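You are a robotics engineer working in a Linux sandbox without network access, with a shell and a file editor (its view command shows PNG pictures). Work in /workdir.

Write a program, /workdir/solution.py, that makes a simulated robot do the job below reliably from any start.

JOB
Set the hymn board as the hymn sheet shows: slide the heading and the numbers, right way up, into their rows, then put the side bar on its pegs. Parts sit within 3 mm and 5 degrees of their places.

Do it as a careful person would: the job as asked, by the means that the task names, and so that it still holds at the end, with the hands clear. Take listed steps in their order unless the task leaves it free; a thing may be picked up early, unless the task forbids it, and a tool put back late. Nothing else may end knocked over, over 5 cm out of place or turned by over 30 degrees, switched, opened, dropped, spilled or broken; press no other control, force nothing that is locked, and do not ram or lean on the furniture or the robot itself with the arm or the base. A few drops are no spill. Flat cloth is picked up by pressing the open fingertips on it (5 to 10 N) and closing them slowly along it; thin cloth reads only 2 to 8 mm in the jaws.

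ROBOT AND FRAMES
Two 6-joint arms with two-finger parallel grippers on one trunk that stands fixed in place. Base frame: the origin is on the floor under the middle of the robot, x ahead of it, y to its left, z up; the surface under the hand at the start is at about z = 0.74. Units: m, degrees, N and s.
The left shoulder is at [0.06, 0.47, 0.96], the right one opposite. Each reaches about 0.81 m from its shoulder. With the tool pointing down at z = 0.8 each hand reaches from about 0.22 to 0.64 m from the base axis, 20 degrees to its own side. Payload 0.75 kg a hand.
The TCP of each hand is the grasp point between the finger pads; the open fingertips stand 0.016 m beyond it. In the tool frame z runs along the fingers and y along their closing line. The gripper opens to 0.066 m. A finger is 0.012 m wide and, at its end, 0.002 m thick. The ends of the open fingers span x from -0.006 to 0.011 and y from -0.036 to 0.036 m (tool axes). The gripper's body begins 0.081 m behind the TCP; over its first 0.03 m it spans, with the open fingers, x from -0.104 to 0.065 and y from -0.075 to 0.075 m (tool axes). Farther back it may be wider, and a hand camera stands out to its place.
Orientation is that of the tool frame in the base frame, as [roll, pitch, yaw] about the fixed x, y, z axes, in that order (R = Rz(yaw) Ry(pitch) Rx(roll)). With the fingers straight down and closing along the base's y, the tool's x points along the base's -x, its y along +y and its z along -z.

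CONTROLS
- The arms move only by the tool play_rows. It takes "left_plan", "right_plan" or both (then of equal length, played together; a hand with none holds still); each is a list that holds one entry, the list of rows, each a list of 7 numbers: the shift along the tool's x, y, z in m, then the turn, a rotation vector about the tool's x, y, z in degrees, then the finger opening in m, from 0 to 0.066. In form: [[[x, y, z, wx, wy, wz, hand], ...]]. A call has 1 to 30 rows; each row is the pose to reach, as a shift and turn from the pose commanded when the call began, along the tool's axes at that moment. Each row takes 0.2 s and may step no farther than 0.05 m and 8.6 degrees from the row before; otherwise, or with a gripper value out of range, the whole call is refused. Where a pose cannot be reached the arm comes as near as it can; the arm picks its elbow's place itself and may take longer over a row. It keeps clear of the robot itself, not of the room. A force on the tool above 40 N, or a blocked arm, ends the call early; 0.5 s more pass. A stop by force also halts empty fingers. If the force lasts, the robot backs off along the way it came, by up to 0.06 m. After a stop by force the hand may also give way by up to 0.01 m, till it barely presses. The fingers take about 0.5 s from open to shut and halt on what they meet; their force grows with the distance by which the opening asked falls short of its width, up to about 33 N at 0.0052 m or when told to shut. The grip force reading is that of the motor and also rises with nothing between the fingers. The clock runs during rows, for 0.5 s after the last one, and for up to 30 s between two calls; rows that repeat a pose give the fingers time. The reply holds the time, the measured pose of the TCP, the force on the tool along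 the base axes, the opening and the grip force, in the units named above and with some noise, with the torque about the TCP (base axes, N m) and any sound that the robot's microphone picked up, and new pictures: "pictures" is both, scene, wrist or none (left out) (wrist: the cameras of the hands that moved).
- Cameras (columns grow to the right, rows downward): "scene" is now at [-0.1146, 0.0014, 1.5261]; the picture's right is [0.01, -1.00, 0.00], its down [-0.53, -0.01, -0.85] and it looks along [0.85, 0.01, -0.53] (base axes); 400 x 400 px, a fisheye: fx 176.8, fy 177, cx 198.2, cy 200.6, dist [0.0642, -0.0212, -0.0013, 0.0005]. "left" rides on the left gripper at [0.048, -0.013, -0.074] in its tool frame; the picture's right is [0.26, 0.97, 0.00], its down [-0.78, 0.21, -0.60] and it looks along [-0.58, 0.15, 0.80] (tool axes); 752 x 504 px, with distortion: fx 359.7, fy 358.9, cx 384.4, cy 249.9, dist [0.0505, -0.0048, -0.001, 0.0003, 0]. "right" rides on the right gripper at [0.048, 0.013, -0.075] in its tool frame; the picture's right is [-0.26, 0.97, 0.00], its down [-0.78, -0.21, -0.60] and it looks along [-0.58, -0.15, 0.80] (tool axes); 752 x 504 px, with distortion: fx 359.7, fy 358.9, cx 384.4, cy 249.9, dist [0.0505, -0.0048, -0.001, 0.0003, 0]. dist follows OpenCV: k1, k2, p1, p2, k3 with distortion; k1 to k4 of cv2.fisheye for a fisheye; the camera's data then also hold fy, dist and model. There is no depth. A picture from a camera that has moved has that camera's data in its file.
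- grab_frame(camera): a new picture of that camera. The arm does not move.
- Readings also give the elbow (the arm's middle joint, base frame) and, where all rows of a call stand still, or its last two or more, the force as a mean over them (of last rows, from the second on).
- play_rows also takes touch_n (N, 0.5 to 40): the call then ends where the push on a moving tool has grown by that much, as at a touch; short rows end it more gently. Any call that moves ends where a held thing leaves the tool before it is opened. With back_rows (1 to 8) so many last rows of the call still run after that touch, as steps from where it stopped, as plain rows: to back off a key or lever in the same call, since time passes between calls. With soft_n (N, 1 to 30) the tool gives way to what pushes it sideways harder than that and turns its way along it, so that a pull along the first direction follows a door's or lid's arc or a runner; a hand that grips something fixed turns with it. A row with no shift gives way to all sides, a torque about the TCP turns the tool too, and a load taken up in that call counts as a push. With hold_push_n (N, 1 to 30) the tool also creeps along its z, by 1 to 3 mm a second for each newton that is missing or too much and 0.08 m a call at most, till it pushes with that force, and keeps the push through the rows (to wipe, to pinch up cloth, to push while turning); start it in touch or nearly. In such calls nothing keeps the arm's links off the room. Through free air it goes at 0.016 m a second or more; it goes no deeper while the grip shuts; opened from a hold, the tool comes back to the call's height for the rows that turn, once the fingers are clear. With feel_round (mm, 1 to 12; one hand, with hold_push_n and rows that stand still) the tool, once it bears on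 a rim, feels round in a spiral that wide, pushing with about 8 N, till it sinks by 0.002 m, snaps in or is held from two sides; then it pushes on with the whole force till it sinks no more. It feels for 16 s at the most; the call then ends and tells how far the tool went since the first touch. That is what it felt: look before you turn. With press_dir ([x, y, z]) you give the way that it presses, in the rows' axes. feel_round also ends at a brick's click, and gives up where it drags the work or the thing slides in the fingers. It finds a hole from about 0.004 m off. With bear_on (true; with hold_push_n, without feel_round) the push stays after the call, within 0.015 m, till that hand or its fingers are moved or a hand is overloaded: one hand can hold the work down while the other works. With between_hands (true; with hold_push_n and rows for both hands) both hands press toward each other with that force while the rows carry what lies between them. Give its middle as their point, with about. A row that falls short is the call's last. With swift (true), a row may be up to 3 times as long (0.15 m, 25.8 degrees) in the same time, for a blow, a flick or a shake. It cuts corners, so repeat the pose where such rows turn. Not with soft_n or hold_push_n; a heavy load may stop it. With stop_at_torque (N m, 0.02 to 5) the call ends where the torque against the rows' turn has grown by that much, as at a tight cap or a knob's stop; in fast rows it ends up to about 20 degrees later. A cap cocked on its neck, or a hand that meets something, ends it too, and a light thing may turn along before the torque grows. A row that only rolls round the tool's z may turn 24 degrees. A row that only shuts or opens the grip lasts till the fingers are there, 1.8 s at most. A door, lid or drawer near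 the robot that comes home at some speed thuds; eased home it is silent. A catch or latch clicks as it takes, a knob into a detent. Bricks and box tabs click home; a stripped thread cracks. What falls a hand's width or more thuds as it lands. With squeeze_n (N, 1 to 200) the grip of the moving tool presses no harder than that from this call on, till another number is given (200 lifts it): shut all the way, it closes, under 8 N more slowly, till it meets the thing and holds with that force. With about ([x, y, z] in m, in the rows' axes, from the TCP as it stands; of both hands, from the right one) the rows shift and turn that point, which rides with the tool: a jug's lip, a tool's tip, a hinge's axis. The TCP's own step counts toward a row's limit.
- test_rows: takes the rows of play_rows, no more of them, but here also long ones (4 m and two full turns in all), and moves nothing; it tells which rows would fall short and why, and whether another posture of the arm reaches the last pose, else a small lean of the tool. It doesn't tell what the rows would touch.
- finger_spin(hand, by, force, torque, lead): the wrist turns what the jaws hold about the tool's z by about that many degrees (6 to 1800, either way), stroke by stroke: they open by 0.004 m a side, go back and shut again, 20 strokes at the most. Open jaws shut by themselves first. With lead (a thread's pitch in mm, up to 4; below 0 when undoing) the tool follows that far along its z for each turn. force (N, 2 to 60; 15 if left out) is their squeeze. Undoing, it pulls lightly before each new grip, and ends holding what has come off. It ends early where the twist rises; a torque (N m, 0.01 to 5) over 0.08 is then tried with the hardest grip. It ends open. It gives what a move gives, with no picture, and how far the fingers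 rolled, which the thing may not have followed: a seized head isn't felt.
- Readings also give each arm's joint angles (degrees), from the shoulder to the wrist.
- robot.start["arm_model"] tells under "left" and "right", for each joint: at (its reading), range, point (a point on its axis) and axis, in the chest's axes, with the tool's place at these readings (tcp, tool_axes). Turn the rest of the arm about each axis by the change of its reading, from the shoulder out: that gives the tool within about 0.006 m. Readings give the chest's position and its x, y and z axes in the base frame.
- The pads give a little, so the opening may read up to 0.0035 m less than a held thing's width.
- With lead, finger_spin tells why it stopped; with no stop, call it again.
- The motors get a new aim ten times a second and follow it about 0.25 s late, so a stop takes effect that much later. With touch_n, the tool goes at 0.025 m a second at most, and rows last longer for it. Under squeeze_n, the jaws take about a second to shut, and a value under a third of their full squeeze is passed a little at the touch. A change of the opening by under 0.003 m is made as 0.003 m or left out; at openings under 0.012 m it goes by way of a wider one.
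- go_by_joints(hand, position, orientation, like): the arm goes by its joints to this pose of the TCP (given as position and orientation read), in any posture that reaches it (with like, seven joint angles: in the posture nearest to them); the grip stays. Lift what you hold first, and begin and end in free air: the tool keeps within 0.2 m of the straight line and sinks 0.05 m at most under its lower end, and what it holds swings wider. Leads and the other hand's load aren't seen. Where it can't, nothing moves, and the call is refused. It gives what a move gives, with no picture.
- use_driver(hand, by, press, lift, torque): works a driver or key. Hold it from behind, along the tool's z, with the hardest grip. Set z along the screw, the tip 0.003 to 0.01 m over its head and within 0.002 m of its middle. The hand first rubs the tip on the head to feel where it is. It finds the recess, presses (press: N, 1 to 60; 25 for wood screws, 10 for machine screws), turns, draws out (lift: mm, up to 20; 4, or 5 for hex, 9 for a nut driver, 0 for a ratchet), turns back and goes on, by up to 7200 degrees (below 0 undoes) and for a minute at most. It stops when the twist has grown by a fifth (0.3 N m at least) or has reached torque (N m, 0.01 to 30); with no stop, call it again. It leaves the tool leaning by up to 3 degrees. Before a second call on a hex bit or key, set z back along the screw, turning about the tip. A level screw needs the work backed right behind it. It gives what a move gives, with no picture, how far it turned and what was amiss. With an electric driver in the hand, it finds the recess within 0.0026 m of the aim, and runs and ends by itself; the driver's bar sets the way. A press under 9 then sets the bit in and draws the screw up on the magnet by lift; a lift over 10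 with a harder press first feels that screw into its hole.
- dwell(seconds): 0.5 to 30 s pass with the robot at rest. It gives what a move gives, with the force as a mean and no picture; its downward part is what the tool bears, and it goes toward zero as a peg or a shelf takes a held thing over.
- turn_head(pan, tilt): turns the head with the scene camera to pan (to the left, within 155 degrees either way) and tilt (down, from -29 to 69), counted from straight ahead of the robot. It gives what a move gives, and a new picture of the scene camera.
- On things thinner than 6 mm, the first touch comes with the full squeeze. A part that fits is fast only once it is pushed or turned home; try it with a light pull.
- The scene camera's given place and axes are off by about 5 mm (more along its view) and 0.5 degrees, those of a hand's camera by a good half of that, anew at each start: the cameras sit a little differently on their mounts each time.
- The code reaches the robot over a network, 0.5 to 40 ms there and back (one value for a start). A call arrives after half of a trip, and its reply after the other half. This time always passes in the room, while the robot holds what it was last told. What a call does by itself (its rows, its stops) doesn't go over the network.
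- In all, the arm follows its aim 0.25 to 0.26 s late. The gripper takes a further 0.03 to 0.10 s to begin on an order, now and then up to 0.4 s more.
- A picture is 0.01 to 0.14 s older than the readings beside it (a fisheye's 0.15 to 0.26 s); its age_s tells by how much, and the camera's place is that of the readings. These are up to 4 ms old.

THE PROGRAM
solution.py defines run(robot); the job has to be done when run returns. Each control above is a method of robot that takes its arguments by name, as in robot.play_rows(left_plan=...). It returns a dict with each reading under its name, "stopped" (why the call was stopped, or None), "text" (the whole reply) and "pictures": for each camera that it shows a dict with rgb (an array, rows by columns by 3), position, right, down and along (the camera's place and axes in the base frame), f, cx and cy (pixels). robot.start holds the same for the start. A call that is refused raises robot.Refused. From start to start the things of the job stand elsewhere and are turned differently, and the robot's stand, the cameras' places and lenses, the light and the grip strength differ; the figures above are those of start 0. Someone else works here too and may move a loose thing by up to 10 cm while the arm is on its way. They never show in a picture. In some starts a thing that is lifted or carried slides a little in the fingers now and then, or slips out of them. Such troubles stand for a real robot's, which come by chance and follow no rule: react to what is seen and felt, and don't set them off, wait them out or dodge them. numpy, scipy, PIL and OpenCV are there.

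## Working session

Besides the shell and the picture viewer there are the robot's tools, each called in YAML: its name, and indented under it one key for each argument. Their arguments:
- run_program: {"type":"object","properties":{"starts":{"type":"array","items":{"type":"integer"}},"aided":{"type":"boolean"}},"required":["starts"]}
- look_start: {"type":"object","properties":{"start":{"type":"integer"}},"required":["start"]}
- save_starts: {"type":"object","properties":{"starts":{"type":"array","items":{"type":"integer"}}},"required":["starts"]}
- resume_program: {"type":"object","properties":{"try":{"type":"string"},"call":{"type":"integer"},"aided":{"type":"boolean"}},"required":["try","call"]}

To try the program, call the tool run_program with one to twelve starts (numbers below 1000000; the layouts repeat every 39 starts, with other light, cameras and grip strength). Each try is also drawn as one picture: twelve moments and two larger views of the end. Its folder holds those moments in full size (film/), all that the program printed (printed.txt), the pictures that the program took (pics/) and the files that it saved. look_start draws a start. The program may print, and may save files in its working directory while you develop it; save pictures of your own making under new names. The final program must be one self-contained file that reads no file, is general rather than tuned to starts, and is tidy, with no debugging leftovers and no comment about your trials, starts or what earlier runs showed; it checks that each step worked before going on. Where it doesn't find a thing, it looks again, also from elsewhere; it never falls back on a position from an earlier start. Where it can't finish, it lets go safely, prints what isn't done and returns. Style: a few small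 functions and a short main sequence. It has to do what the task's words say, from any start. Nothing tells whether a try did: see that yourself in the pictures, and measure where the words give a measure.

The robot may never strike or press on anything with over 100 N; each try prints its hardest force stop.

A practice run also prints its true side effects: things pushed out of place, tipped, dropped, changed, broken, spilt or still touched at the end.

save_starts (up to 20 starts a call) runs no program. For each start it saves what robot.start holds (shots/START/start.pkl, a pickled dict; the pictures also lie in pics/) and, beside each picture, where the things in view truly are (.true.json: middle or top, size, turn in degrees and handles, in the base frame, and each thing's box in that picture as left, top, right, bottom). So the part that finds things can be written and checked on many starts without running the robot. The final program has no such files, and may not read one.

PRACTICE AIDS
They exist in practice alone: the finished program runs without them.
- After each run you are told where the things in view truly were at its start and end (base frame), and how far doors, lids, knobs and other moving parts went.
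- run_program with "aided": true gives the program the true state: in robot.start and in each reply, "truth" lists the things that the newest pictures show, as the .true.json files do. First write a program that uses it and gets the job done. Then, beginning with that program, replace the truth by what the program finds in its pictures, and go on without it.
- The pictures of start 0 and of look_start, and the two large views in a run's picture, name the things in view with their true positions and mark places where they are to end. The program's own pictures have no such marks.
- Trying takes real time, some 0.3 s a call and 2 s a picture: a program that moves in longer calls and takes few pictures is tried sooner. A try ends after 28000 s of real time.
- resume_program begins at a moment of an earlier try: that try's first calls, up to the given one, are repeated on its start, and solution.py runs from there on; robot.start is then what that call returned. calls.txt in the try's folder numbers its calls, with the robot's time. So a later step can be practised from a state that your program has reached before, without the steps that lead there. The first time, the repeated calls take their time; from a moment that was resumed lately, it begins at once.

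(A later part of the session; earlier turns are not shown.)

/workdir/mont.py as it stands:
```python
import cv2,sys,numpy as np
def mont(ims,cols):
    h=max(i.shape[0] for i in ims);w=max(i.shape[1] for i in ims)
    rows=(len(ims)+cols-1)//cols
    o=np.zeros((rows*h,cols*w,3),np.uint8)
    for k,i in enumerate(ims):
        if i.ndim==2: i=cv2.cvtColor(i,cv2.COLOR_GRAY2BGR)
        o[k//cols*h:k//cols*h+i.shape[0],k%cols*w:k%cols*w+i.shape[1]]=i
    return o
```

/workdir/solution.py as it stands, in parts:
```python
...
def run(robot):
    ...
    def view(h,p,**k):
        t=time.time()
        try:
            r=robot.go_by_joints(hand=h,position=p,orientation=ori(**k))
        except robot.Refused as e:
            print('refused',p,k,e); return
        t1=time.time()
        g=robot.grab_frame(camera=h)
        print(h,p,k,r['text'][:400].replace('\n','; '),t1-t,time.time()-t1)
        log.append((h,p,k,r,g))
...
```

View /workdir/v/a.png

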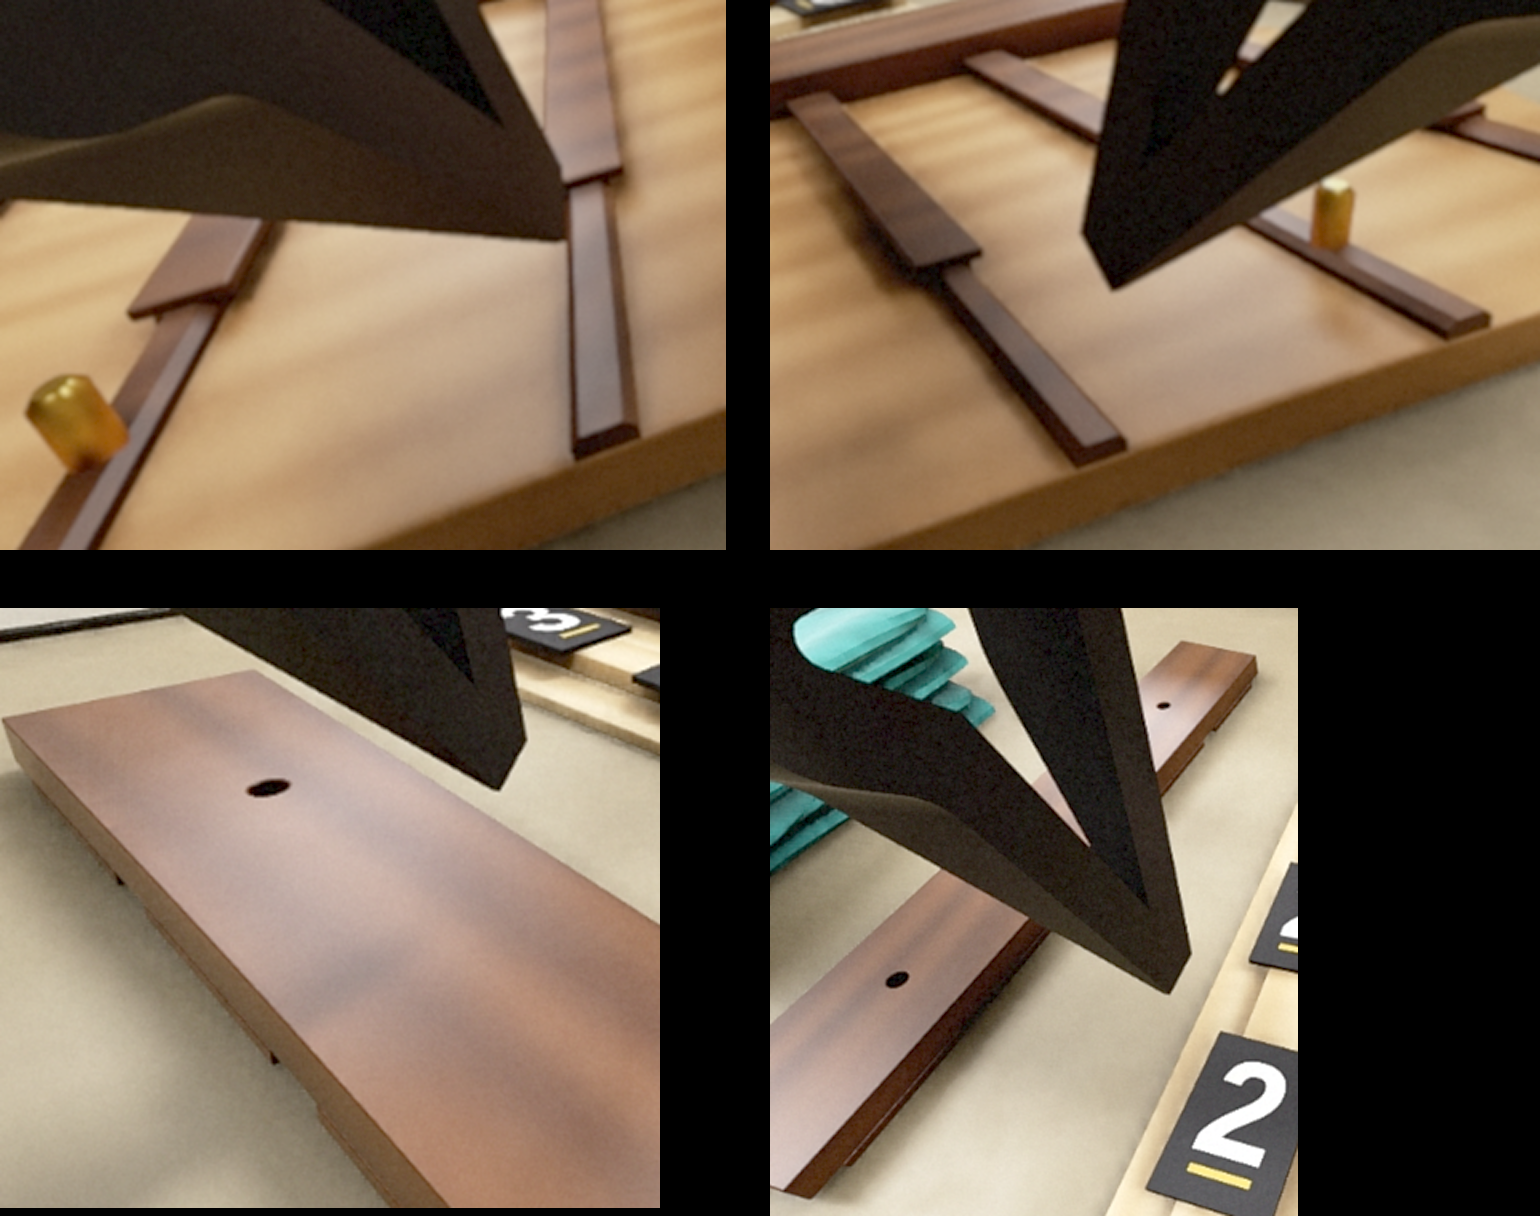

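```bash
cd /workdir; cat > geo.py <<'E'
import numpy as np, cv2, json
from scipy.spatial.transform import Rotation as Rot
def pose(R=None,p=(0,0,0)):
    T=np.eye(4)
    if R is not None: T[:3,:3]=R
    T[:3,3]=p
    return T
def flat(x,y,z,yaw): return pose(Rot.from_euler('z',yaw,degrees=True).as_matrix(),(x,y,z))
def twist(d): return pose(Rot.from_rotvec(d[3:6]).as_matrix(),d[:3])
def inv(T): return pose(T[:3,:3].T,-T[:3,:3].T@T[:3,3])
def app(T,P): return np.asarray(P)@T[:3,:3].T+T[:3,3]
def load(f):
    d=json.load(open(f.replace('.png','.json'))); d['rgb']=cv2.imread(f)[:,:,::-1].copy(); return d
def campose(d):
    R=np.array([d['right'],d['down'],d['along']]).T
    return pose(Rot.from_matrix(R).as_matrix(),np.array(d['position'])*1000)
def project(d,P):
    z=np.maximum(P[...,2],1e-3); x=P[...,0]/z;y=P[...,1]/z
    k1,k2,p1,p2,k3=d['dist']; r=np.minimum(x*x+y*y,3.0); s=1+r*(k1+r*(k2+r*k3))
    return np.stack([d['f']*(x*s+2*p1*x*y+p2*(r+2*x*x))+d['cx'],d['fy']*(y*s+p1*(r+2*y*y)+2*p2*x*y)+d['cy']],-1)
def box(u,v,w,du=(0,0),dv=(0,0)):
    return np.array([[[[u[i]+k*du[i],v[j]+k*dv[j],w[k]] for k in (0,1)] for j in (0,1)] for i in (0,1)],float).reshape(8,3)
FACES=np.array([[0,1,3,2],[4,6,7,5],[0,4,5,1],[2,3,7,6],[0,2,6,4],[1,5,7,3]])
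EDGES=[(a,b,[f for f in range(6) if a in FACES[f] and b in FACES[f]]) for a in range(8) for b in range(a+1,8) if bin(a^b).count('1')==1]
EA=np.array([e[0] for e in EDGES]);EB=np.array([e[1] for e in EDGES]);EF=np.array([e[2] for e in EDGES])
def planes(V):
    F=V[:,FACES]; n=np.cross(F[:,:,2]-F[:,:,0],F[:,:,3]-F[:,:,1]); n/=np.linalg.norm(n,axis=-1,keepdims=True)
    c=F.mean(2); n*=np.sign(((c-V.mean(1)[:,None])*n).sum(-1))[...,None]
    return n,(n*c).sum(-1)
def cast(N,D,C,rays):
    den=np.einsum('sfk,rk->rsf',N,rays); num=(D-N@C)[None]
    t=num/np.where(np.abs(den)<1e-9,1e-9,den)
    a=np.where(den<0,t,-1e9).max(2); b=np.where(den>=0,t,1e9).min(2)
    a=np.where((a<b)&(a>0),a,1e9); return np.where(a.min(1)<1e9,a.argmin(1),-1),a.min(1)
def samples(V,step):
    L=np.linalg.norm(V[:,EA]-V[:,EB],axis=-1); o=[]
    for s in range(len(V)):
        for e in range(12):
            n=int(L[s,e]/step+0.5)
            o+=[(s,e,(k+.5)/n) for k in range(n)]
    o=np.array(o); return o[:,0].astype(int),o[:,1].astype(int),o[:,2]
def pts(V,s,e,f): return V[s,EA[e]]*(1-f[:,None])+V[s,EB[e]]*f[:,None]
def visible(d,T,V,tone,S,gap=2.0):
    "T: object in camera"
    s,e,f=S; N,D=planes(V); C=inv(T)[:3,3]; P=pts(V,s,e,f); ray=P-C
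    n1=N[s,EF[e,0]];n2=N[s,EF[e,1]]; Pc=app(T,P); uv=project(d,Pc)
    ok=(((n1*ray).sum(1)<0)!=((n2*ray).sum(1)<0))&(Pc[:,2]>20)&(uv[:,0]>4)&(uv[:,0]<747)&(uv[:,1]>4)&(uv[:,1]<499)
    i=np.nonzero(ok)[0]; P=P[i];ray=ray[i]
    out=np.cross(V[s[i],EA[e[i]]]-V[s[i],EB[e[i]]],ray); out/=np.linalg.norm(out,axis=1,keepdims=True); out*=np.sign((out*(n1[i]+n2[i])).sum(1))[:,None]
    px=Pc[i,2:3]/d['f']; tn=np.append(tone,-1)
    h0,_=cast(N,D,C,ray-out*px*.2); h1,_=cast(N,D,C,ray+out*px*.2); h2,_=cast(N,D,C,ray+out*px*gap); h3,_=cast(N,D,C,ray-out*px*gap)
    k=(h0==s[i])&(tn[h1]!=tn[h0])&(tn[h2]==tn[h1])&(tn[h3]==tn[h0])
    i=i[k]; out=out[k]; P=P[k]
    tan=V[s[i],EA[e[i]]]-V[s[i],EB[e[i]]]; tan/=np.linalg.norm(tan,axis=1,keepdims=True)
    t2=project(d,app(T,P+tan*.1))-uv[i]; n=np.stack([-t2[:,1],t2[:,0]],1); n/=np.linalg.norm(n,axis=1,keepdims=True)
    n*=np.sign((n*(project(d,app(T,P+out*.1))-uv[i])).sum(1))[:,None]
    return i,uv[i],n,tn[h0[k]],tn[h1[k]]
def search(img,uv,n,w,rng):
    "img float HxWx3, w Nx3 contrast direction"
    t=np.arange(-rng-1,rng+1.01,.5,dtype=np.float32); tan=np.stack([-n[:,1],n[:,0]],1)
    prof=0
    for a in (-1.5,0,1.5):
        q=(uv[:,None]+a*tan[:,None]+t[None,:,None]*n[:,None]).astype(np.float32)
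        prof=prof+cv2.remap(img,q[...,0],q[...,1],cv2.INTER_LINEAR,borderMode=cv2.BORDER_REPLICATE)/3
    p=(prof*w[:,None]).sum(-1); g=(p[:,3:]-p[:,:-3])/1.5; tt=(t[3:]+t[:-3])/2
    j=np.clip((g*np.exp(-.5*(tt/rng)**2)).argmax(1),1,g.shape[1]-2); r=np.arange(len(g))
    a,b,c=g[r,j-1],g[r,j],g[r,j+1]; ok=(b>=a)&(b>=c)
    off=tt[j]+.25*(a-c)/np.minimum(a-2*b+c,-1e-6)
    lo=np.minimum(prof[r,np.maximum(j-3,0)].max(-1),prof[r,np.minimum(j+6,len(t)-1)].max(-1))
    return off,np.where(ok,b,0),lo
E
cat > fitboard.py <<'E'
from geo import *
import glob,pickle,sys
from scipy.optimize import least_squares
from mont import mont
P0=dict(tb=12,v0=-173.5,pitch=61,hr=3.5,rh=3.5,rt=2.5,hl=6,lh=1.5,ul=59,ub=-59,vt=135.5,ul0=-108,hb=27,vb0=-177.5,vb1=135.5,ur=108,hl0=4,gu=108,vg=177.5,vp=-177.5,cu=1)
def board(p):
    V=[box((-108,108),(p['vp'],p['vt']),(0,p['tb']))]
    g=box((-p['gu'],p['gu']),(p['vt'],p['vg']),(0,p['tb'])); g[[2,3],0]=-.1; g[[6,7],0]=.1; V.append(g); t=[1,1]
    V.append(box((p['ul0'],p['ub']),(p['vb0'],p['vb1']),(p['tb'],p['hb'])));t.append(2)
    for i in range(6):
        v=p['v0']+i*p['pitch']; c=p['hr']-p['rt']
        V.append(box((p['ub'],p['ur']),(v-p['hr'],v+p['hr']),(p['tb'],p['tb']+p['rh']),(0,-p['cu']),(c,-c)))
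        V.append(box((p['ub'],p['ul']),(v-(p['hl0'] if i==0 else p['hl']),v+(p['hl0'] if i==5 else p['hl'])),(p['tb']+p['rh'],p['tb']+p['rh']+p['lh'])))
        t+=[2,2]
    return np.array(V),np.array(t)
COL={-1:(150,135,105),1:(185,120,60),2:(75,42,32)}
def fmask(d):
    g=cv2.GaussianBlur(d['rgb'].astype(np.float32),(0,0),1.5)
    m=((g.max(2)<32)|((g.max(2)<60)&(g[...,0]<1.45*g[...,1]))).astype(np.uint8)
    m=cv2.morphologyEx(m,cv2.MORPH_OPEN,np.ones((11,11),np.uint8))
    return cv2.dilate(m,np.ones((9,9),np.uint8))>0
def measure(d,T,V,t,S,rng):
    i,uv,n,ti,to=visible(d,T,V,t,S)
    w=np.array([np.subtract(COL[b],COL[a]) for a,b in zip(ti,to)],float); w/=np.linalg.norm(w,axis=1,keepdims=True)
    off,g,lo=search(d['img'],uv,n,w,rng); q=uv+off[:,None]*n
    qi=np.clip(np.round(q).astype(int),0,[751,503]); ui=np.round(uv).astype(int)
    ok=(g>5)&~d['m'][qi[:,1],qi[:,0]]&~d['m'][ui[:,1],ui[:,0]]
    return i[ok],q[ok],n[ok],g[ok]
def fit(d,T,V,t,S,rngs=(25,16,10,6,4,3)):
    for rng in rngs:
        i,q,n,g=measure(d,T,V,t,S,rng); P=pts(V,S[0][i],S[1][i],S[2][i])
        f=lambda x:((project(d,app(twist(x)@T,P))-q)*n).sum(1)
        r=least_squares(f,np.zeros(6),loss='cauchy',f_scale=rng/5,x_scale=[1,1,1,.01,.01,.01]); T=twist(r.x)@T
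    return T,(i,q,n,g),r.fun
def draw(d,T,V,t,S,s=1):
    im=cv2.resize((255*(d['rgb'][:,:,::-1]/255.)**.7).astype(np.uint8),None,fx=s,fy=s,interpolation=cv2.INTER_CUBIC)
    i,uv,*_=visible(d,T,V,t,S,.5)
    for u in uv: cv2.circle(im,tuple(np.round((u+.5)*s-.5).astype(int)),1 if s>1 else 0,(0,255,0),-1)
    return im
def prep(f):
    d=load(f); d['img']=cv2.GaussianBlur(d['rgb'].astype(np.float32),(0,0),.6); d['m']=fmask(d); return d
if __name__=='__main__':
    fs=['004_right','006_right','008_right','011_right','013_right','015_right','018_right','024_right','036_left','038_left']
    B=flat(448,61,740,-98); V,t=board(P0); S=samples(V,3); ims=[]
    for f in fs:
        d=prep('runs/004_start0/pics/'+f+'.png'); T0=inv(campose(d))@B
        T,m,res=fit(d,T0,V,t,S); E=B@inv(T); C=campose(d)
        print(f,len(res),np.median(np.abs(res)).round(2),(E[:3,3]-C[:3,3]).round(1),Rot.from_matrix(E[:3,:3]@C[:3,:3].T).as_rotvec(degrees=True).round(1))
        ims.append(cv2.rotate(draw(d,T,V,t,samples(V,1)),cv2.ROTATE_180))
    cv2.imwrite('v/a.png',mont([ims[i] for i in (1,2,4,5,6,8)],2))
E
python3 fitboard.py
```

```text
004_right 465 0.33 [-6.5  3.   4.4] [ 1.8 -0.2 -0.6]
006_right 431 0.37 [-6.1  3.8 -0.2] [ 1.3 -0.8 -0.9]
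008_right 323 0.19 [-4.6  3.2  6. ] [ 1.8  0.2 -1.5]
011_right 265 0.25 [-3.   1.4  3.3] [ 2.1 -0.3 -1.4]
013_right 288 0.34 [-6.8 -1.3  0.8] [ 2.3 -0.4 -1.4]
015_right 199 0.38 [-5.  -2.1  4.9] [ 0.1 -0.4 -3. ]
018_right 131 0.27 [-1.9 -2.3 -8.5] [ 1.6 -2.   0.4]
024_right 431 0.32 [-4.7 -4.9  1.2] [ 1.6 -0.7 -2.7]
036_left 582 0.27 [-8.8 -3.1  7.5] [-1.1 -0.5 -1.3]
038_left 237 0.45 [-14.7  19.7 -44.9] [-2.6 -7.6 -3.7]
```

View /workdir/v/a.png

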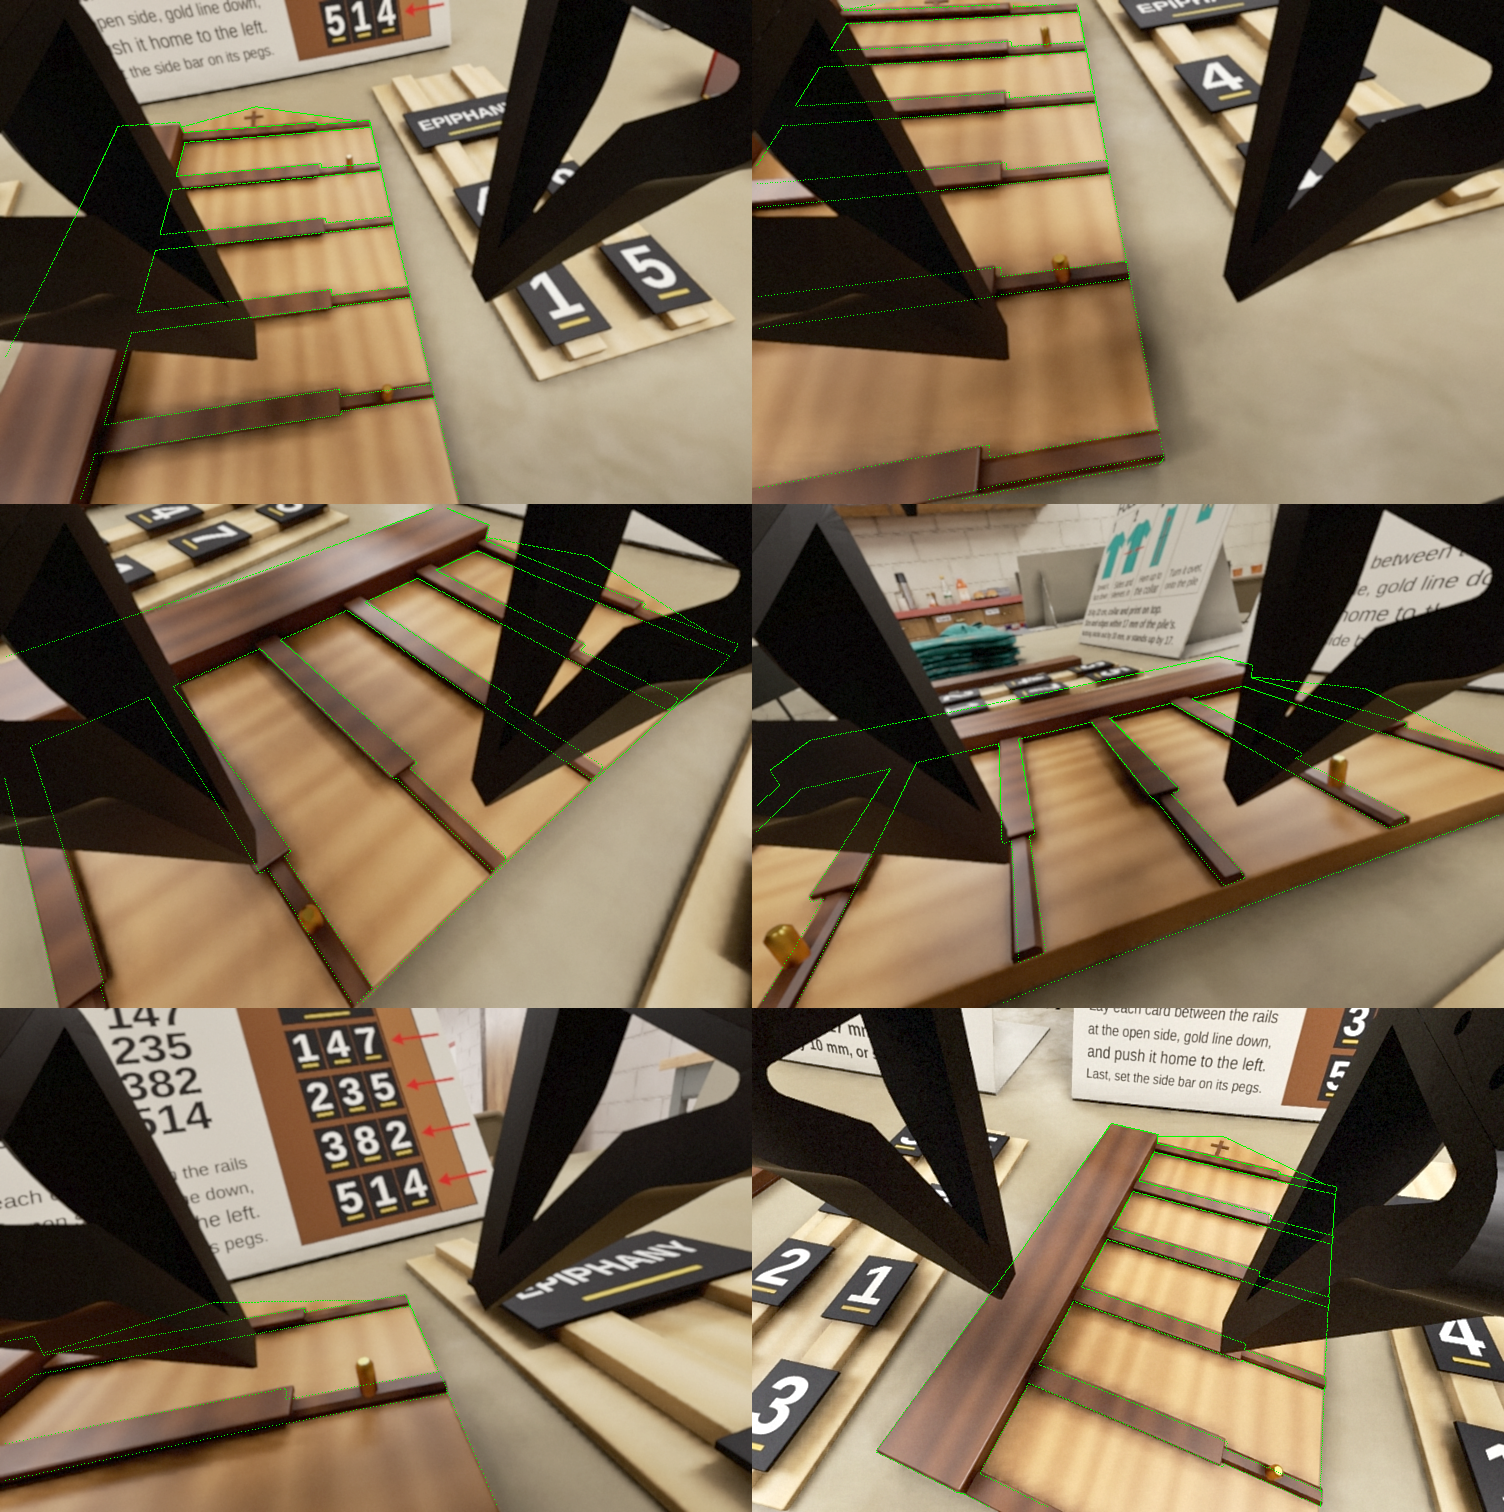

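```bash
cd /workdir; cat > xlib.py <<'E'
import numpy as np, pickle, time
from scipy.spatial.transform import Rotation as Rot
def rmat(yaw=0,tilt=0,side=0,flip=0):
    R0=np.diag([-1.,1,-1]) if not flip else np.diag([1.,-1,-1])
    return Rot.from_euler('z',yaw,degrees=True).as_matrix()@Rot.from_euler('x',side,degrees=True).as_matrix()@Rot.from_euler('y',-tilt,degrees=True).as_matrix()@R0
def eul(R): return [float(v) for v in Rot.from_matrix(R).as_euler('xyz',degrees=True)]
class X:
    def __init__(s,robot): s.r=robot; s.log=[]; s.cmd={}; s.grip={'left':.066,'right':.066}
    def go(s,h,p,pic=True,tag='',**k):
        try: r=s.r.go_by_joints(hand=h,position=[float(v) for v in p],orientation=eul(rmat(**k)))
        except s.r.Refused as e:
            print('refused',h,p,k,e); return
        s.cmd[h]=[np.array(p,float),rmat(**k)]
        return s.note(h,r,pic,tag)
    def note(s,h,r,pic,tag):
        g=s.r.grab_frame(camera=h) if pic else None
        if r['stopped']: print('stopped',tag,r['stopped'])
        s.log.append(dict(h=h,tag=tag,cmd=[c.copy() for c in s.cmd[h]],r={k:v for k,v in r.items() if k!='pictures'},pic=g['pictures'][h] if g else None,g={k:v for k,v in g.items() if k!='pictures'} if g else None)); return r
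    def rows(s,h,ds,grip=None,pic=True,tag='',**k):
        p,R=s.cmd[h]
        if grip is not None: s.grip[h]=grip
        rows=[[float(v) for v in R.T@np.array(d,float)]+[0,0,0,s.grip[h]] for d in ds]
        r=s.r.play_rows(**{h+'_plan':[rows]},pictures='none',**k)
        s.cmd[h]=[p+np.array(ds[-1]),R]
        return s.note(h,r,pic,tag)
    def save(s): pickle.dump(s.log,open('log.pkl','wb'))
E
cat xlib.py > solution.py; cat >> solution.py <<'E'
def run(robot):
    x=X(robot); rs=np.random.RandomState(1)
    for h,sg in (('right',-1),('left',1)):
        o='left' if h=='right' else 'right'
        x.go(o,[0.3,-sg*0.45,1.0],pic=False)
        x.go(h,[0.33,sg*0.15,0.95],pic=False)
        for flip in (0,1):
            x.go(h,[0.33,sg*0.12,0.95],pic=False,flip=flip)
            n=0
            while n<14:
                p=np.array([rs.uniform(.28,.52),rs.uniform(-.06,.16),rs.uniform(.83,.90)])
                k=dict(yaw=rs.uniform(-20,70)*-sg,tilt=rs.uniform(-5,28),flip=flip)
                R=rmat(**k); w=p-.2*R[:,2]
                c=p+R@[.048,0,-.074]; a=R@[-.58,.15*sg,.8]; hit=c+a*(.755-c[2])/a[2]
                if np.linalg.norm(w-[.06,.47*sg,.96])>.595 or abs(hit[0]-.43)>.13 or abs(hit[1]-.04)>.09: continue
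                x.go(h,p,tag='view',**k); n+=1
        x.go(h,[0.33,sg*0.12,0.95],pic=False)
        x.go(h,[0.35,0.0 if sg<0 else .05,0.82],tilt=15,tag='base')
        for ax in range(3):
            for st in (1,1,1,1,-1,-1,-1,-1):
                d=np.zeros(3); d[ax]=st*.001; x.rows(h,[d],tag=f'step{ax}{st:+d}')
        x.go(h,[0.35,sg*0.05,0.90],tag='fing')
        for g in (.052,.038,.02,.0,.066):
            x.rows(h,[[0,0,0]]*2,grip=g,tag='fing')
    for p,k in (([.33,.46,.82],{}),([.40,.43,.80],dict(yaw=80,tilt=30)),([.42,.50,.83],dict(yaw=-90,tilt=30)),([.25,.45,.81],dict(tilt=35)),([.52,.45,.83],dict(flip=1,tilt=10)),([.33,.47,.81],dict(flip=1,tilt=25)),([.56,.45,.83],dict(flip=1,tilt=-15))):
        x.go('left',[p[0],p[1],.92],pic=False,**k); x.go('left',p,tag='bar',**k); x.go('left',[p[0],p[1],.92],pic=False,**k)
    x.save()
E
```

```text
(no output)
```

run_program:
  starts: [0]

```text
start 0: the program ran to its end; ended at 201 s after 272 calls; force stops 0; side effects: none; picture: runs/005_start0/film.png
truly, at the start (base frame, m): hymn board middle [0.448, 0.061, 0.754], turned -98.0 degrees; side bar middle [0.406, 0.461, 0.747], turned 85.0 degrees; number card middle [0.377, 0.265, 0.754], turned -87.0 degrees; number card middle [0.459, 0.333, 0.754], turned -91.0 degrees; number card middle [0.459, 0.265, 0.754], turned -91.0 degrees; number card middle [0.295, 0.333, 0.754], turned -92.0 degrees; number card middle [0.541, 0.333, 0.754], turned -89.0 degrees; number card middle [0.353, -0.191, 0.754], turned -91.0 degrees; number card middle [0.295, 0.265, 0.754], turned -90.0 degrees; number card middle [0.435, -0.19, 0.754], turned -88.0 degrees; number card middle [0.377, 0.333, 0.754], turned -90.0 degrees; number card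 middle [0.541, 0.265, 0.754], turned -91.0 degrees; number card middle [0.352, -0.123, 0.754], turned -89.0 degrees; number card middle [0.434, -0.122, 0.754], turned -87.0 degrees; heading card middle [0.541, -0.154, 0.754], turned -88.0 degrees; card rest middle [0.476, -0.155, 0.746], turned -89.0 degrees
truly, at the end (base frame, m): hymn board middle [0.448, 0.061, 0.754], turned -98.0 degrees; side bar middle [0.406, 0.461, 0.747], turned 85.0 degrees; number card middle [0.377, 0.265, 0.754], turned -87.0 degrees; number card middle [0.459, 0.333, 0.754], turned -91.0 degrees; number card middle [0.459, 0.265, 0.754], turned -91.0 degrees; number card middle [0.295, 0.333, 0.754], turned -92.0 degrees; number card middle [0.541, 0.333, 0.754], turned -89.0 degrees; number card middle [0.353, -0.191, 0.754], turned -91.0 degrees; number card middle [0.295, 0.265, 0.754], turned -90.0 degrees; number card middle [0.435, -0.19, 0.754], turned -88.0 degrees; number card middle [0.377, 0.333, 0.754], turned -90.0 degrees; number card middle [0.541, 0.265, 0.754], turned -91.0 degrees; number card middle [0.352, -0.123, 0.754], turned -89.0 degrees; number card middle [0.434, -0.122, 0.754], turned -87.0 degrees; heading card middle [0.541, -0.154, 0.754], turned -88.0 degrees; folded teal t-shirt middle [0.408, 0.643, 0.791], turned -90.0 degrees
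refused left [0.25, 0.45, 0.81] {'tilt': 35} it found no way there; nothing moved
refused left [0.33, 0.47, 0.92] {'flip': 1, 'tilt': 25} it found no way there; nothing moved
refused left [0.33, 0.47, 0.92] {'flip': 1, 'tilt': 25} it found no way there; nothing moved
refused left [0.56, 0.45, 0.92] {'flip': 1, 'tilt': -15} it found no way there; nothing moved
refused left [0.56, 0.45, 0.83] {'flip': 1, 'tilt': -15} it found no way there; nothing moved
refused left [0.56, 0.45, 0.92] {'flip': 1, 'tilt': -15} it found no way there; nothing moved
```

View /workdir/runs/005_start0/film.png

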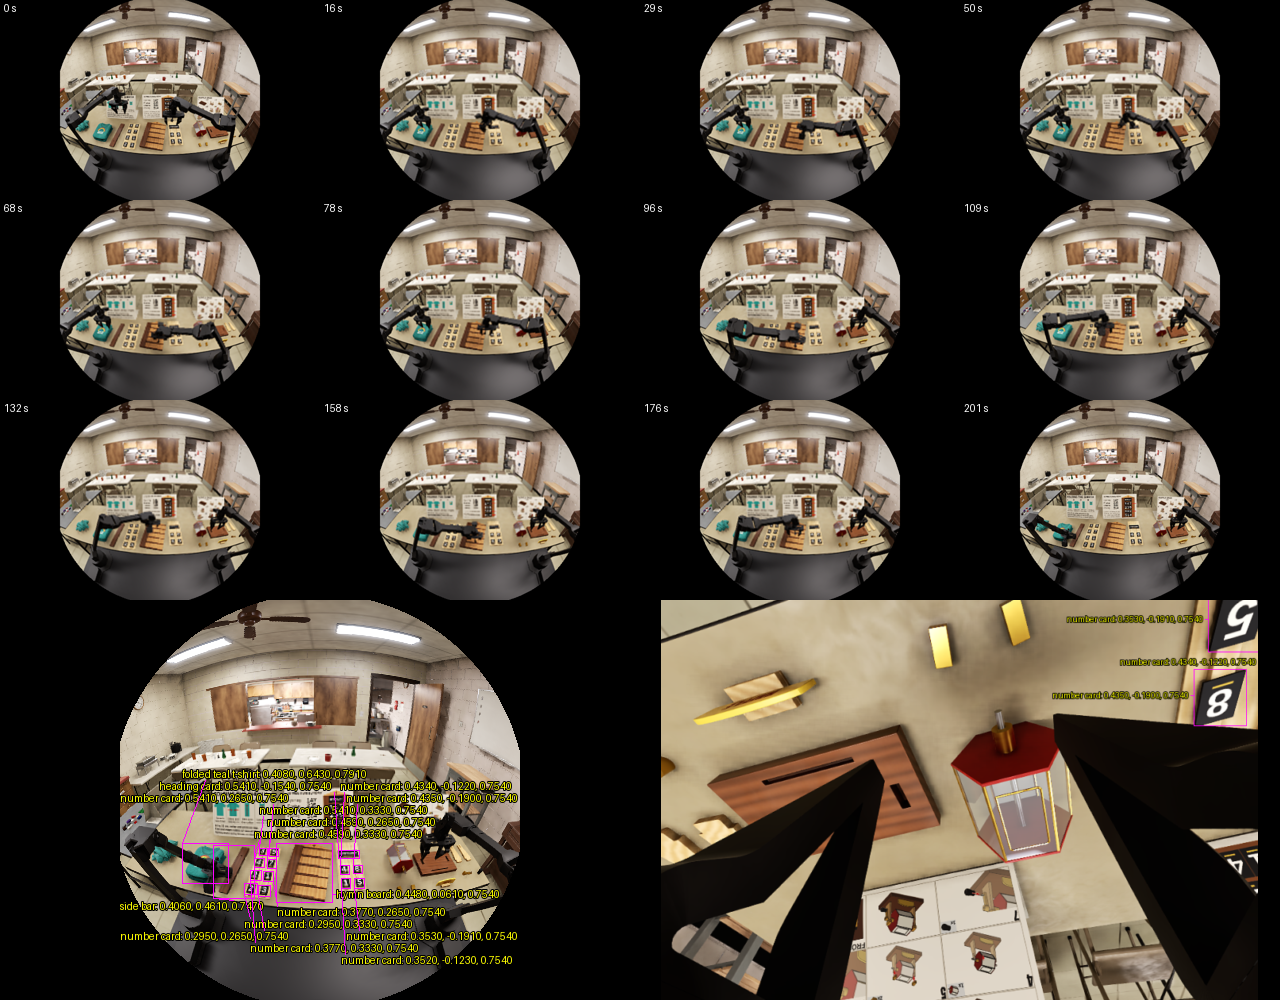

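```bash
cd /workdir; ls -la runs/005_start0 runs/005_start0/film; cat > ba.py <<'E'
from fitboard import *
log=pickle.load(open('runs/005_start0/log.pkl','rb'))
B=flat(448,61,740,-98); V,t=board(P0); S=samples(V,3)
D=[]
for k,l in enumerate(log):
    if l['pic'] is None or l['tag'] in('bar',): continue
    d=l['pic']; d['img']=cv2.GaussianBlur(d['rgb'].astype(np.float32),(0,0),.6); d['m']=fmask(d)
    C=campose(d); T0=inv(C)@B
    if l['tag']!='view' and l['tag']!='base' and D: T0=inv(D[-1]['E']@inv(D[-1]['C'])@C)@B
    T,m,res=fit(d,T0,V,t,S); E=B@inv(T)
    D.append(dict(k=k,d=d,T=T,E=E,C=C,l=l,n=len(res),med=np.median(np.abs(res))))
    if l['tag']=='view': print(k,l['h'],len(res),np.median(np.abs(res)).round(2),(E[:3,3]-C[:3,3]).round(1),Rot.from_matrix(E[:3,:3]@C[:3,:3].T).as_rotvec(degrees=True).round(1),np.round(l['r'][l['h']+'_joint angles']).astype(int))
    del d['img']
pickle.dump(D,open('D.pkl','wb'))
E
time python3 ba.py
```

```text
runs/005_start0:
total 138104
drwxr-xr-x 4 agent agent      4096 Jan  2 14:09 .
drwxr-xr-x 5 agent agent      4096 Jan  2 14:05 ..
-rw-r--r-- 1 agent agent      5965 Jan  1  1970 calls.txt
drwxr-xr-x 2 agent agent      4096 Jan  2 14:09 film
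-rw-r--r-- 1 agent agent   1169305 Jan  1  1970 film.png
-rw-r--r-- 1 agent agent 140204006 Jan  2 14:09 log.pkl
drwxr-xr-x 2 agent agent     12288 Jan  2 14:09 pics
-rw-r--r-- 1 agent agent       550 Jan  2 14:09 printed.txt
-rw-r--r-- 1 agent agent      3237 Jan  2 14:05 solution.py

runs/005_start0/film:
total 2460
drwxr-xr-x 2 agent agent   4096 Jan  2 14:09 .
drwxr-xr-x 4 agent agent   4096 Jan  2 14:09 ..
-rw-r--r-- 1 agent agent 219053 Jan  1  1970 00_0s.png
-rw-r--r-- 1 agent agent 205618 Jan  1  1970 01_16s.png
-rw-r--r-- 1 agent agent 205250 Jan  1  1970 02_29s.png
-rw-r--r-- 1 agent agent 205913 Jan  1  1970 03_50s.png
-rw-r--r-- 1 agent agent 204879 Jan  1  1970 04_68s.png
-rw-r--r-- 1 agent agent 205084 Jan  1  1970 05_78s.png
-rw-r--r-- 1 agent agent 203015 Jan  1  1970 06_96s.png
-rw-r--r-- 1 agent agent 204705 Jan  1  1970 07_109s.png
-rw-r--r-- 1 agent agent 204218 Jan  1  1970 08_132s.png
-rw-r--r-- 1 agent agent 202923 Jan  1  1970 09_158s.png
-rw-r--r-- 1 agent agent 203987 Jan  1  1970 10_176s.png
-rw-r--r-- 1 agent agent 219488 Jan  1  1970 11_201s.png
3 right 528 0.28 [-7.   2.1  4.2] [ 1.8  0.3 -1.2] [ 66  33   0  84 -11  57  56]
4 right 525 0.33 [-7.7  1.3  2.6] [ 2.1  0.4 -1.1] [ 68  36   0  72 -13  61  46]
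5 right 453 0.32 [-1.2  0.5  5.2] [ 2.2  0.9 -0.3] [ 72  59   0  37 -10  81  69]
6 right 342 0.25 [-6.8  0.6  3.7] [ 2.   0.6 -1. ] [ 70  47   0  65 -13  57  44]
7 right 588 0.31 [-6.3  2.4  3.4] [ 1.8 -0.1 -1. ] [63 50  0 47  2 86 45]
8 right 543 0.36 [-6.8  0.3  3.2] [ 2.2 -0.1 -1.3] [59 39  0 66  1 80 17]
9 right 569 0.38 [-6.7  2.3  3. ] [ 1.7 -0.2 -1.1] [61 42  0 63  2 81 30]
10 right 615 0.2 [-7.1 -0.3  3.4] [ 2.2  0.3 -1.5] [65 27  0 95 -9 49 36]
11 right 468 0.26 [-5.8 -3.2  1.4] [ 2.6  0.2 -1.5] [58 24  0 99 -6 35 13]
12 right 458 0.4 [-8.  -1.8  0.8] [ 2.5 -0.6 -1.1] [51 45  0 52 -1 88 -4]
13 right 316 0.28 [-5.9 -2.6 -0. ] [ 3.1  0.1 -1.4] [62 45  0 68 -1 64  9]
14 right 326 0.25 [-5.1 -1.5  3. ] [ 2.4  0.4 -1.4] [64 46  0 62  0 71 -4]
15 right 294 0.38 [-4.6 -1.7  1.1] [ 2.8 -0.2 -1.1] [56 53  0 47 -2 76 23]
16 right 358 0.25 [-7.8  0.5  2.9] [ 2.  -0.2 -1.2] [56 38  0 75 -9 55 30]
18 right 231 0.23 [ 9.  -3.2  3.4] [ 1.8  3.2 -1.1] [  65   53    0   50   -8   52 -162]
19 right 255 0.35 [ 1.6 -4.2  3.5] [ 2.1  1.5 -1.2] [  62   27    0   91  -22   42 -134]
20 right 266 0.37 [ 1.5 -3.5  4.2] [ 2.   1.2 -1.2] [  62   46    0   60  -16   58 -135]
21 right 313 0.24 [-0.9 -3.9  3.8] [ 1.9  1.  -0.8] [ 57  44   0  68 -28  67 -93]
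22 right 345 0.39 [ 2.3 -3.5  5.3] [ 2.   1.  -0.8] [  52   56    0   44  -13   59 -150]
23 right 231 0.25 [3.3 0.1 4.6] [ 1.1  0.7 -1.3] [  53   59    0   40   -2   78 -159]
24 right 212 0.35 [ 2.7 -2.  -1.8] [ 1.4  2.4 -0.8] [  58   56    0   48  -15   70 -119]
25 right 228 0.44 [ 1.8 -3.   5.7] [ 1.7  1.1 -1.2] [  61   49    0   63  -18   48 -140]
26 right 347 0.4 [ 2.3 -4.2  6.1] [ 2.1  0.3 -1.4] [ 44  50   0  49   2  62 174]
27 right 282 0.25 [ 5.1 -1.4  2.7] [ 1.6  1.4 -1.5] [  53   52    0   46   -2   77 -167]
28 right 401 0.48 [ 0.7 -2.1  4.6] [ 1.8  0.7 -0.8] [  51   52    0   45  -15   70 -131]
29 right 297 0.26 [-3.7 -6.5 -0.9] [ 3.   1.  -0.8] [ 64  37   0  77 -29  64 -93]
30 right 240 0.48 [ 3.8 -1.9  6.1] [ 1.3  0.5 -1.7] [ 44  59   0  43   9  58 156]
31 right 223 0.38 [22.6 14.8 -7.6] [-3.4  7.6 -1.8] [  58   43    0   63  -16   67 -120]
67 left 436 0.36 [-10.5   5.9   2.3] [-1.8 -1.1 -1.1] [ 43  33   0  80  -1  73 -12]
68 left 550 0.4 [-9.4  6.   4.4] [-1.8 -0.5 -1.3] [ 60  18   0 106  -3  46  10]
69 left 529 0.33 [-11.2  -0.8   6.9] [-1.3 -0.6 -1.2] [61 41  0 71 -2 67 45]
70 left 372 0.55 [-8.4 -1.9  1.2] [ 1.2 -3.  -0.1] [ 42  21   0 107  11  40 -35]
71 left 335 0.24 [-7.9  1.2  6.2] [-0.9 -0.5 -1.4] [55 45  0 62 -1 70 12]
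72 left 689 0.28 [-12.7  -1.3   5.4] [-1.  -0.1 -1.7] [ 70  27   0  90 -21  57  70]
73 left 346 0.22 [-10.5   6.    5.6] [-1.9 -0.3 -1.4] [62 32  0 90 -8 42 23]
74 left 324 0.26 [-9.7  0.2  5.4] [-0.4 -0.6 -1.5] [58 36  0 84 -9 44 26]
75 left 307 0.24 [-12.1  -3.2   6.6] [-1.1 -0.7 -1.6] [ 50  39   0  75 -11  60  62]
76 left 407 0.28 [-8.7 -0.3  7.1] [-1.  -0.5 -1.3] [52 38  0 79 -3 60 27]
77 left 781 0.21 [-11.6  -5.9   6.3] [-0.9 -0.1 -1.6] [ 70  42   0  68 -16  70  86]
78 left 272 0.3 [-7.2 -4.8 -0.2] [ 0.2 -1.4 -1. ] [ 66  34   0  89 -10  44  29]
79 left 376 0.28 [-8.3  1.1  6.3] [-0.8 -0.6 -1.3] [51 40  0 75 -2 59 14]
80 left 463 0.33 [-9.9 -2.1  4.8] [-0.3  0.  -1.7] [ 64  30   0  96 -29  40  62]
82 left 357 0.28 [ 2.8 -4.4  9.8] [-0.6 -0.7 -1.3] [ 52  42   0  67   8  50 159]
83 left 274 0.26 [5.3 2.6 8.2] [-1.8 -0.3 -1.4] [  51   28    0   88   -7   55 -150]
84 left 255 0.64 [-1.3  1.4  9.4] [-1.3 -1.7 -0.9] [  46   28    0   90   -2   60 -150]
85 left 179 0.36 [ 2.3 -2.4  9.4] [ 0.  -1.  -1.2] [  50   38    0   78    4   68 -126]
86 left 206 0.27 [ 4.4 -5.8  8.1] [ 0.5  0.6 -1.9] [  64   38    0   73  -17   64 -110]
87 left 220 0.43 [ 0.1 -4.4 11. ] [ 0.1 -1.  -0.7] [ 48  34   0  92  10  31 161]
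88 left 333 0.24 [ 3.5 -3.8  9.6] [-1.2 -0.8 -1.2] [ 48  34   0  82   2  56 171]
89 left 309 0.31 [-3.   5.1  3.7] [-1.8 -0.4 -1.7] [ 60  19   0 107 -29  53 -88]
90 left 448 0.37 [4.2 3.1 8.2] [-1.4 -0.3 -1.7] [  50   38    0   70  -12   63 -128]
91 left 320 0.54 [ 3.3 -9.3  4.6] [ 0.2 -0.  -1.7] [ 53  49   0  54   1  69 174]
92 left 348 0.33 [ 1.6 -1.  10.9] [-0.9 -0.8 -1.5] [  52   28    0   94  -10   38 -156]
93 left 299 0.39 [ 2.2 -1.9  9.3] [-0.2  0.2 -1.9] [  59   52    0   54  -22   67 -108]
94 left 234 0.33 [ 1.3 -4.5 11.2] [ 0.3  0.1 -1.9] [  62   25    0  109  -34   37 -101]
95 left 245 0.19 [-3.4 -1.  10.2] [-1.2 -1.7 -1.3] [  60   34    0   86  -12   46 -146]
real	0m28.371s
user	0m27.424s
sys	0m1.081s
```

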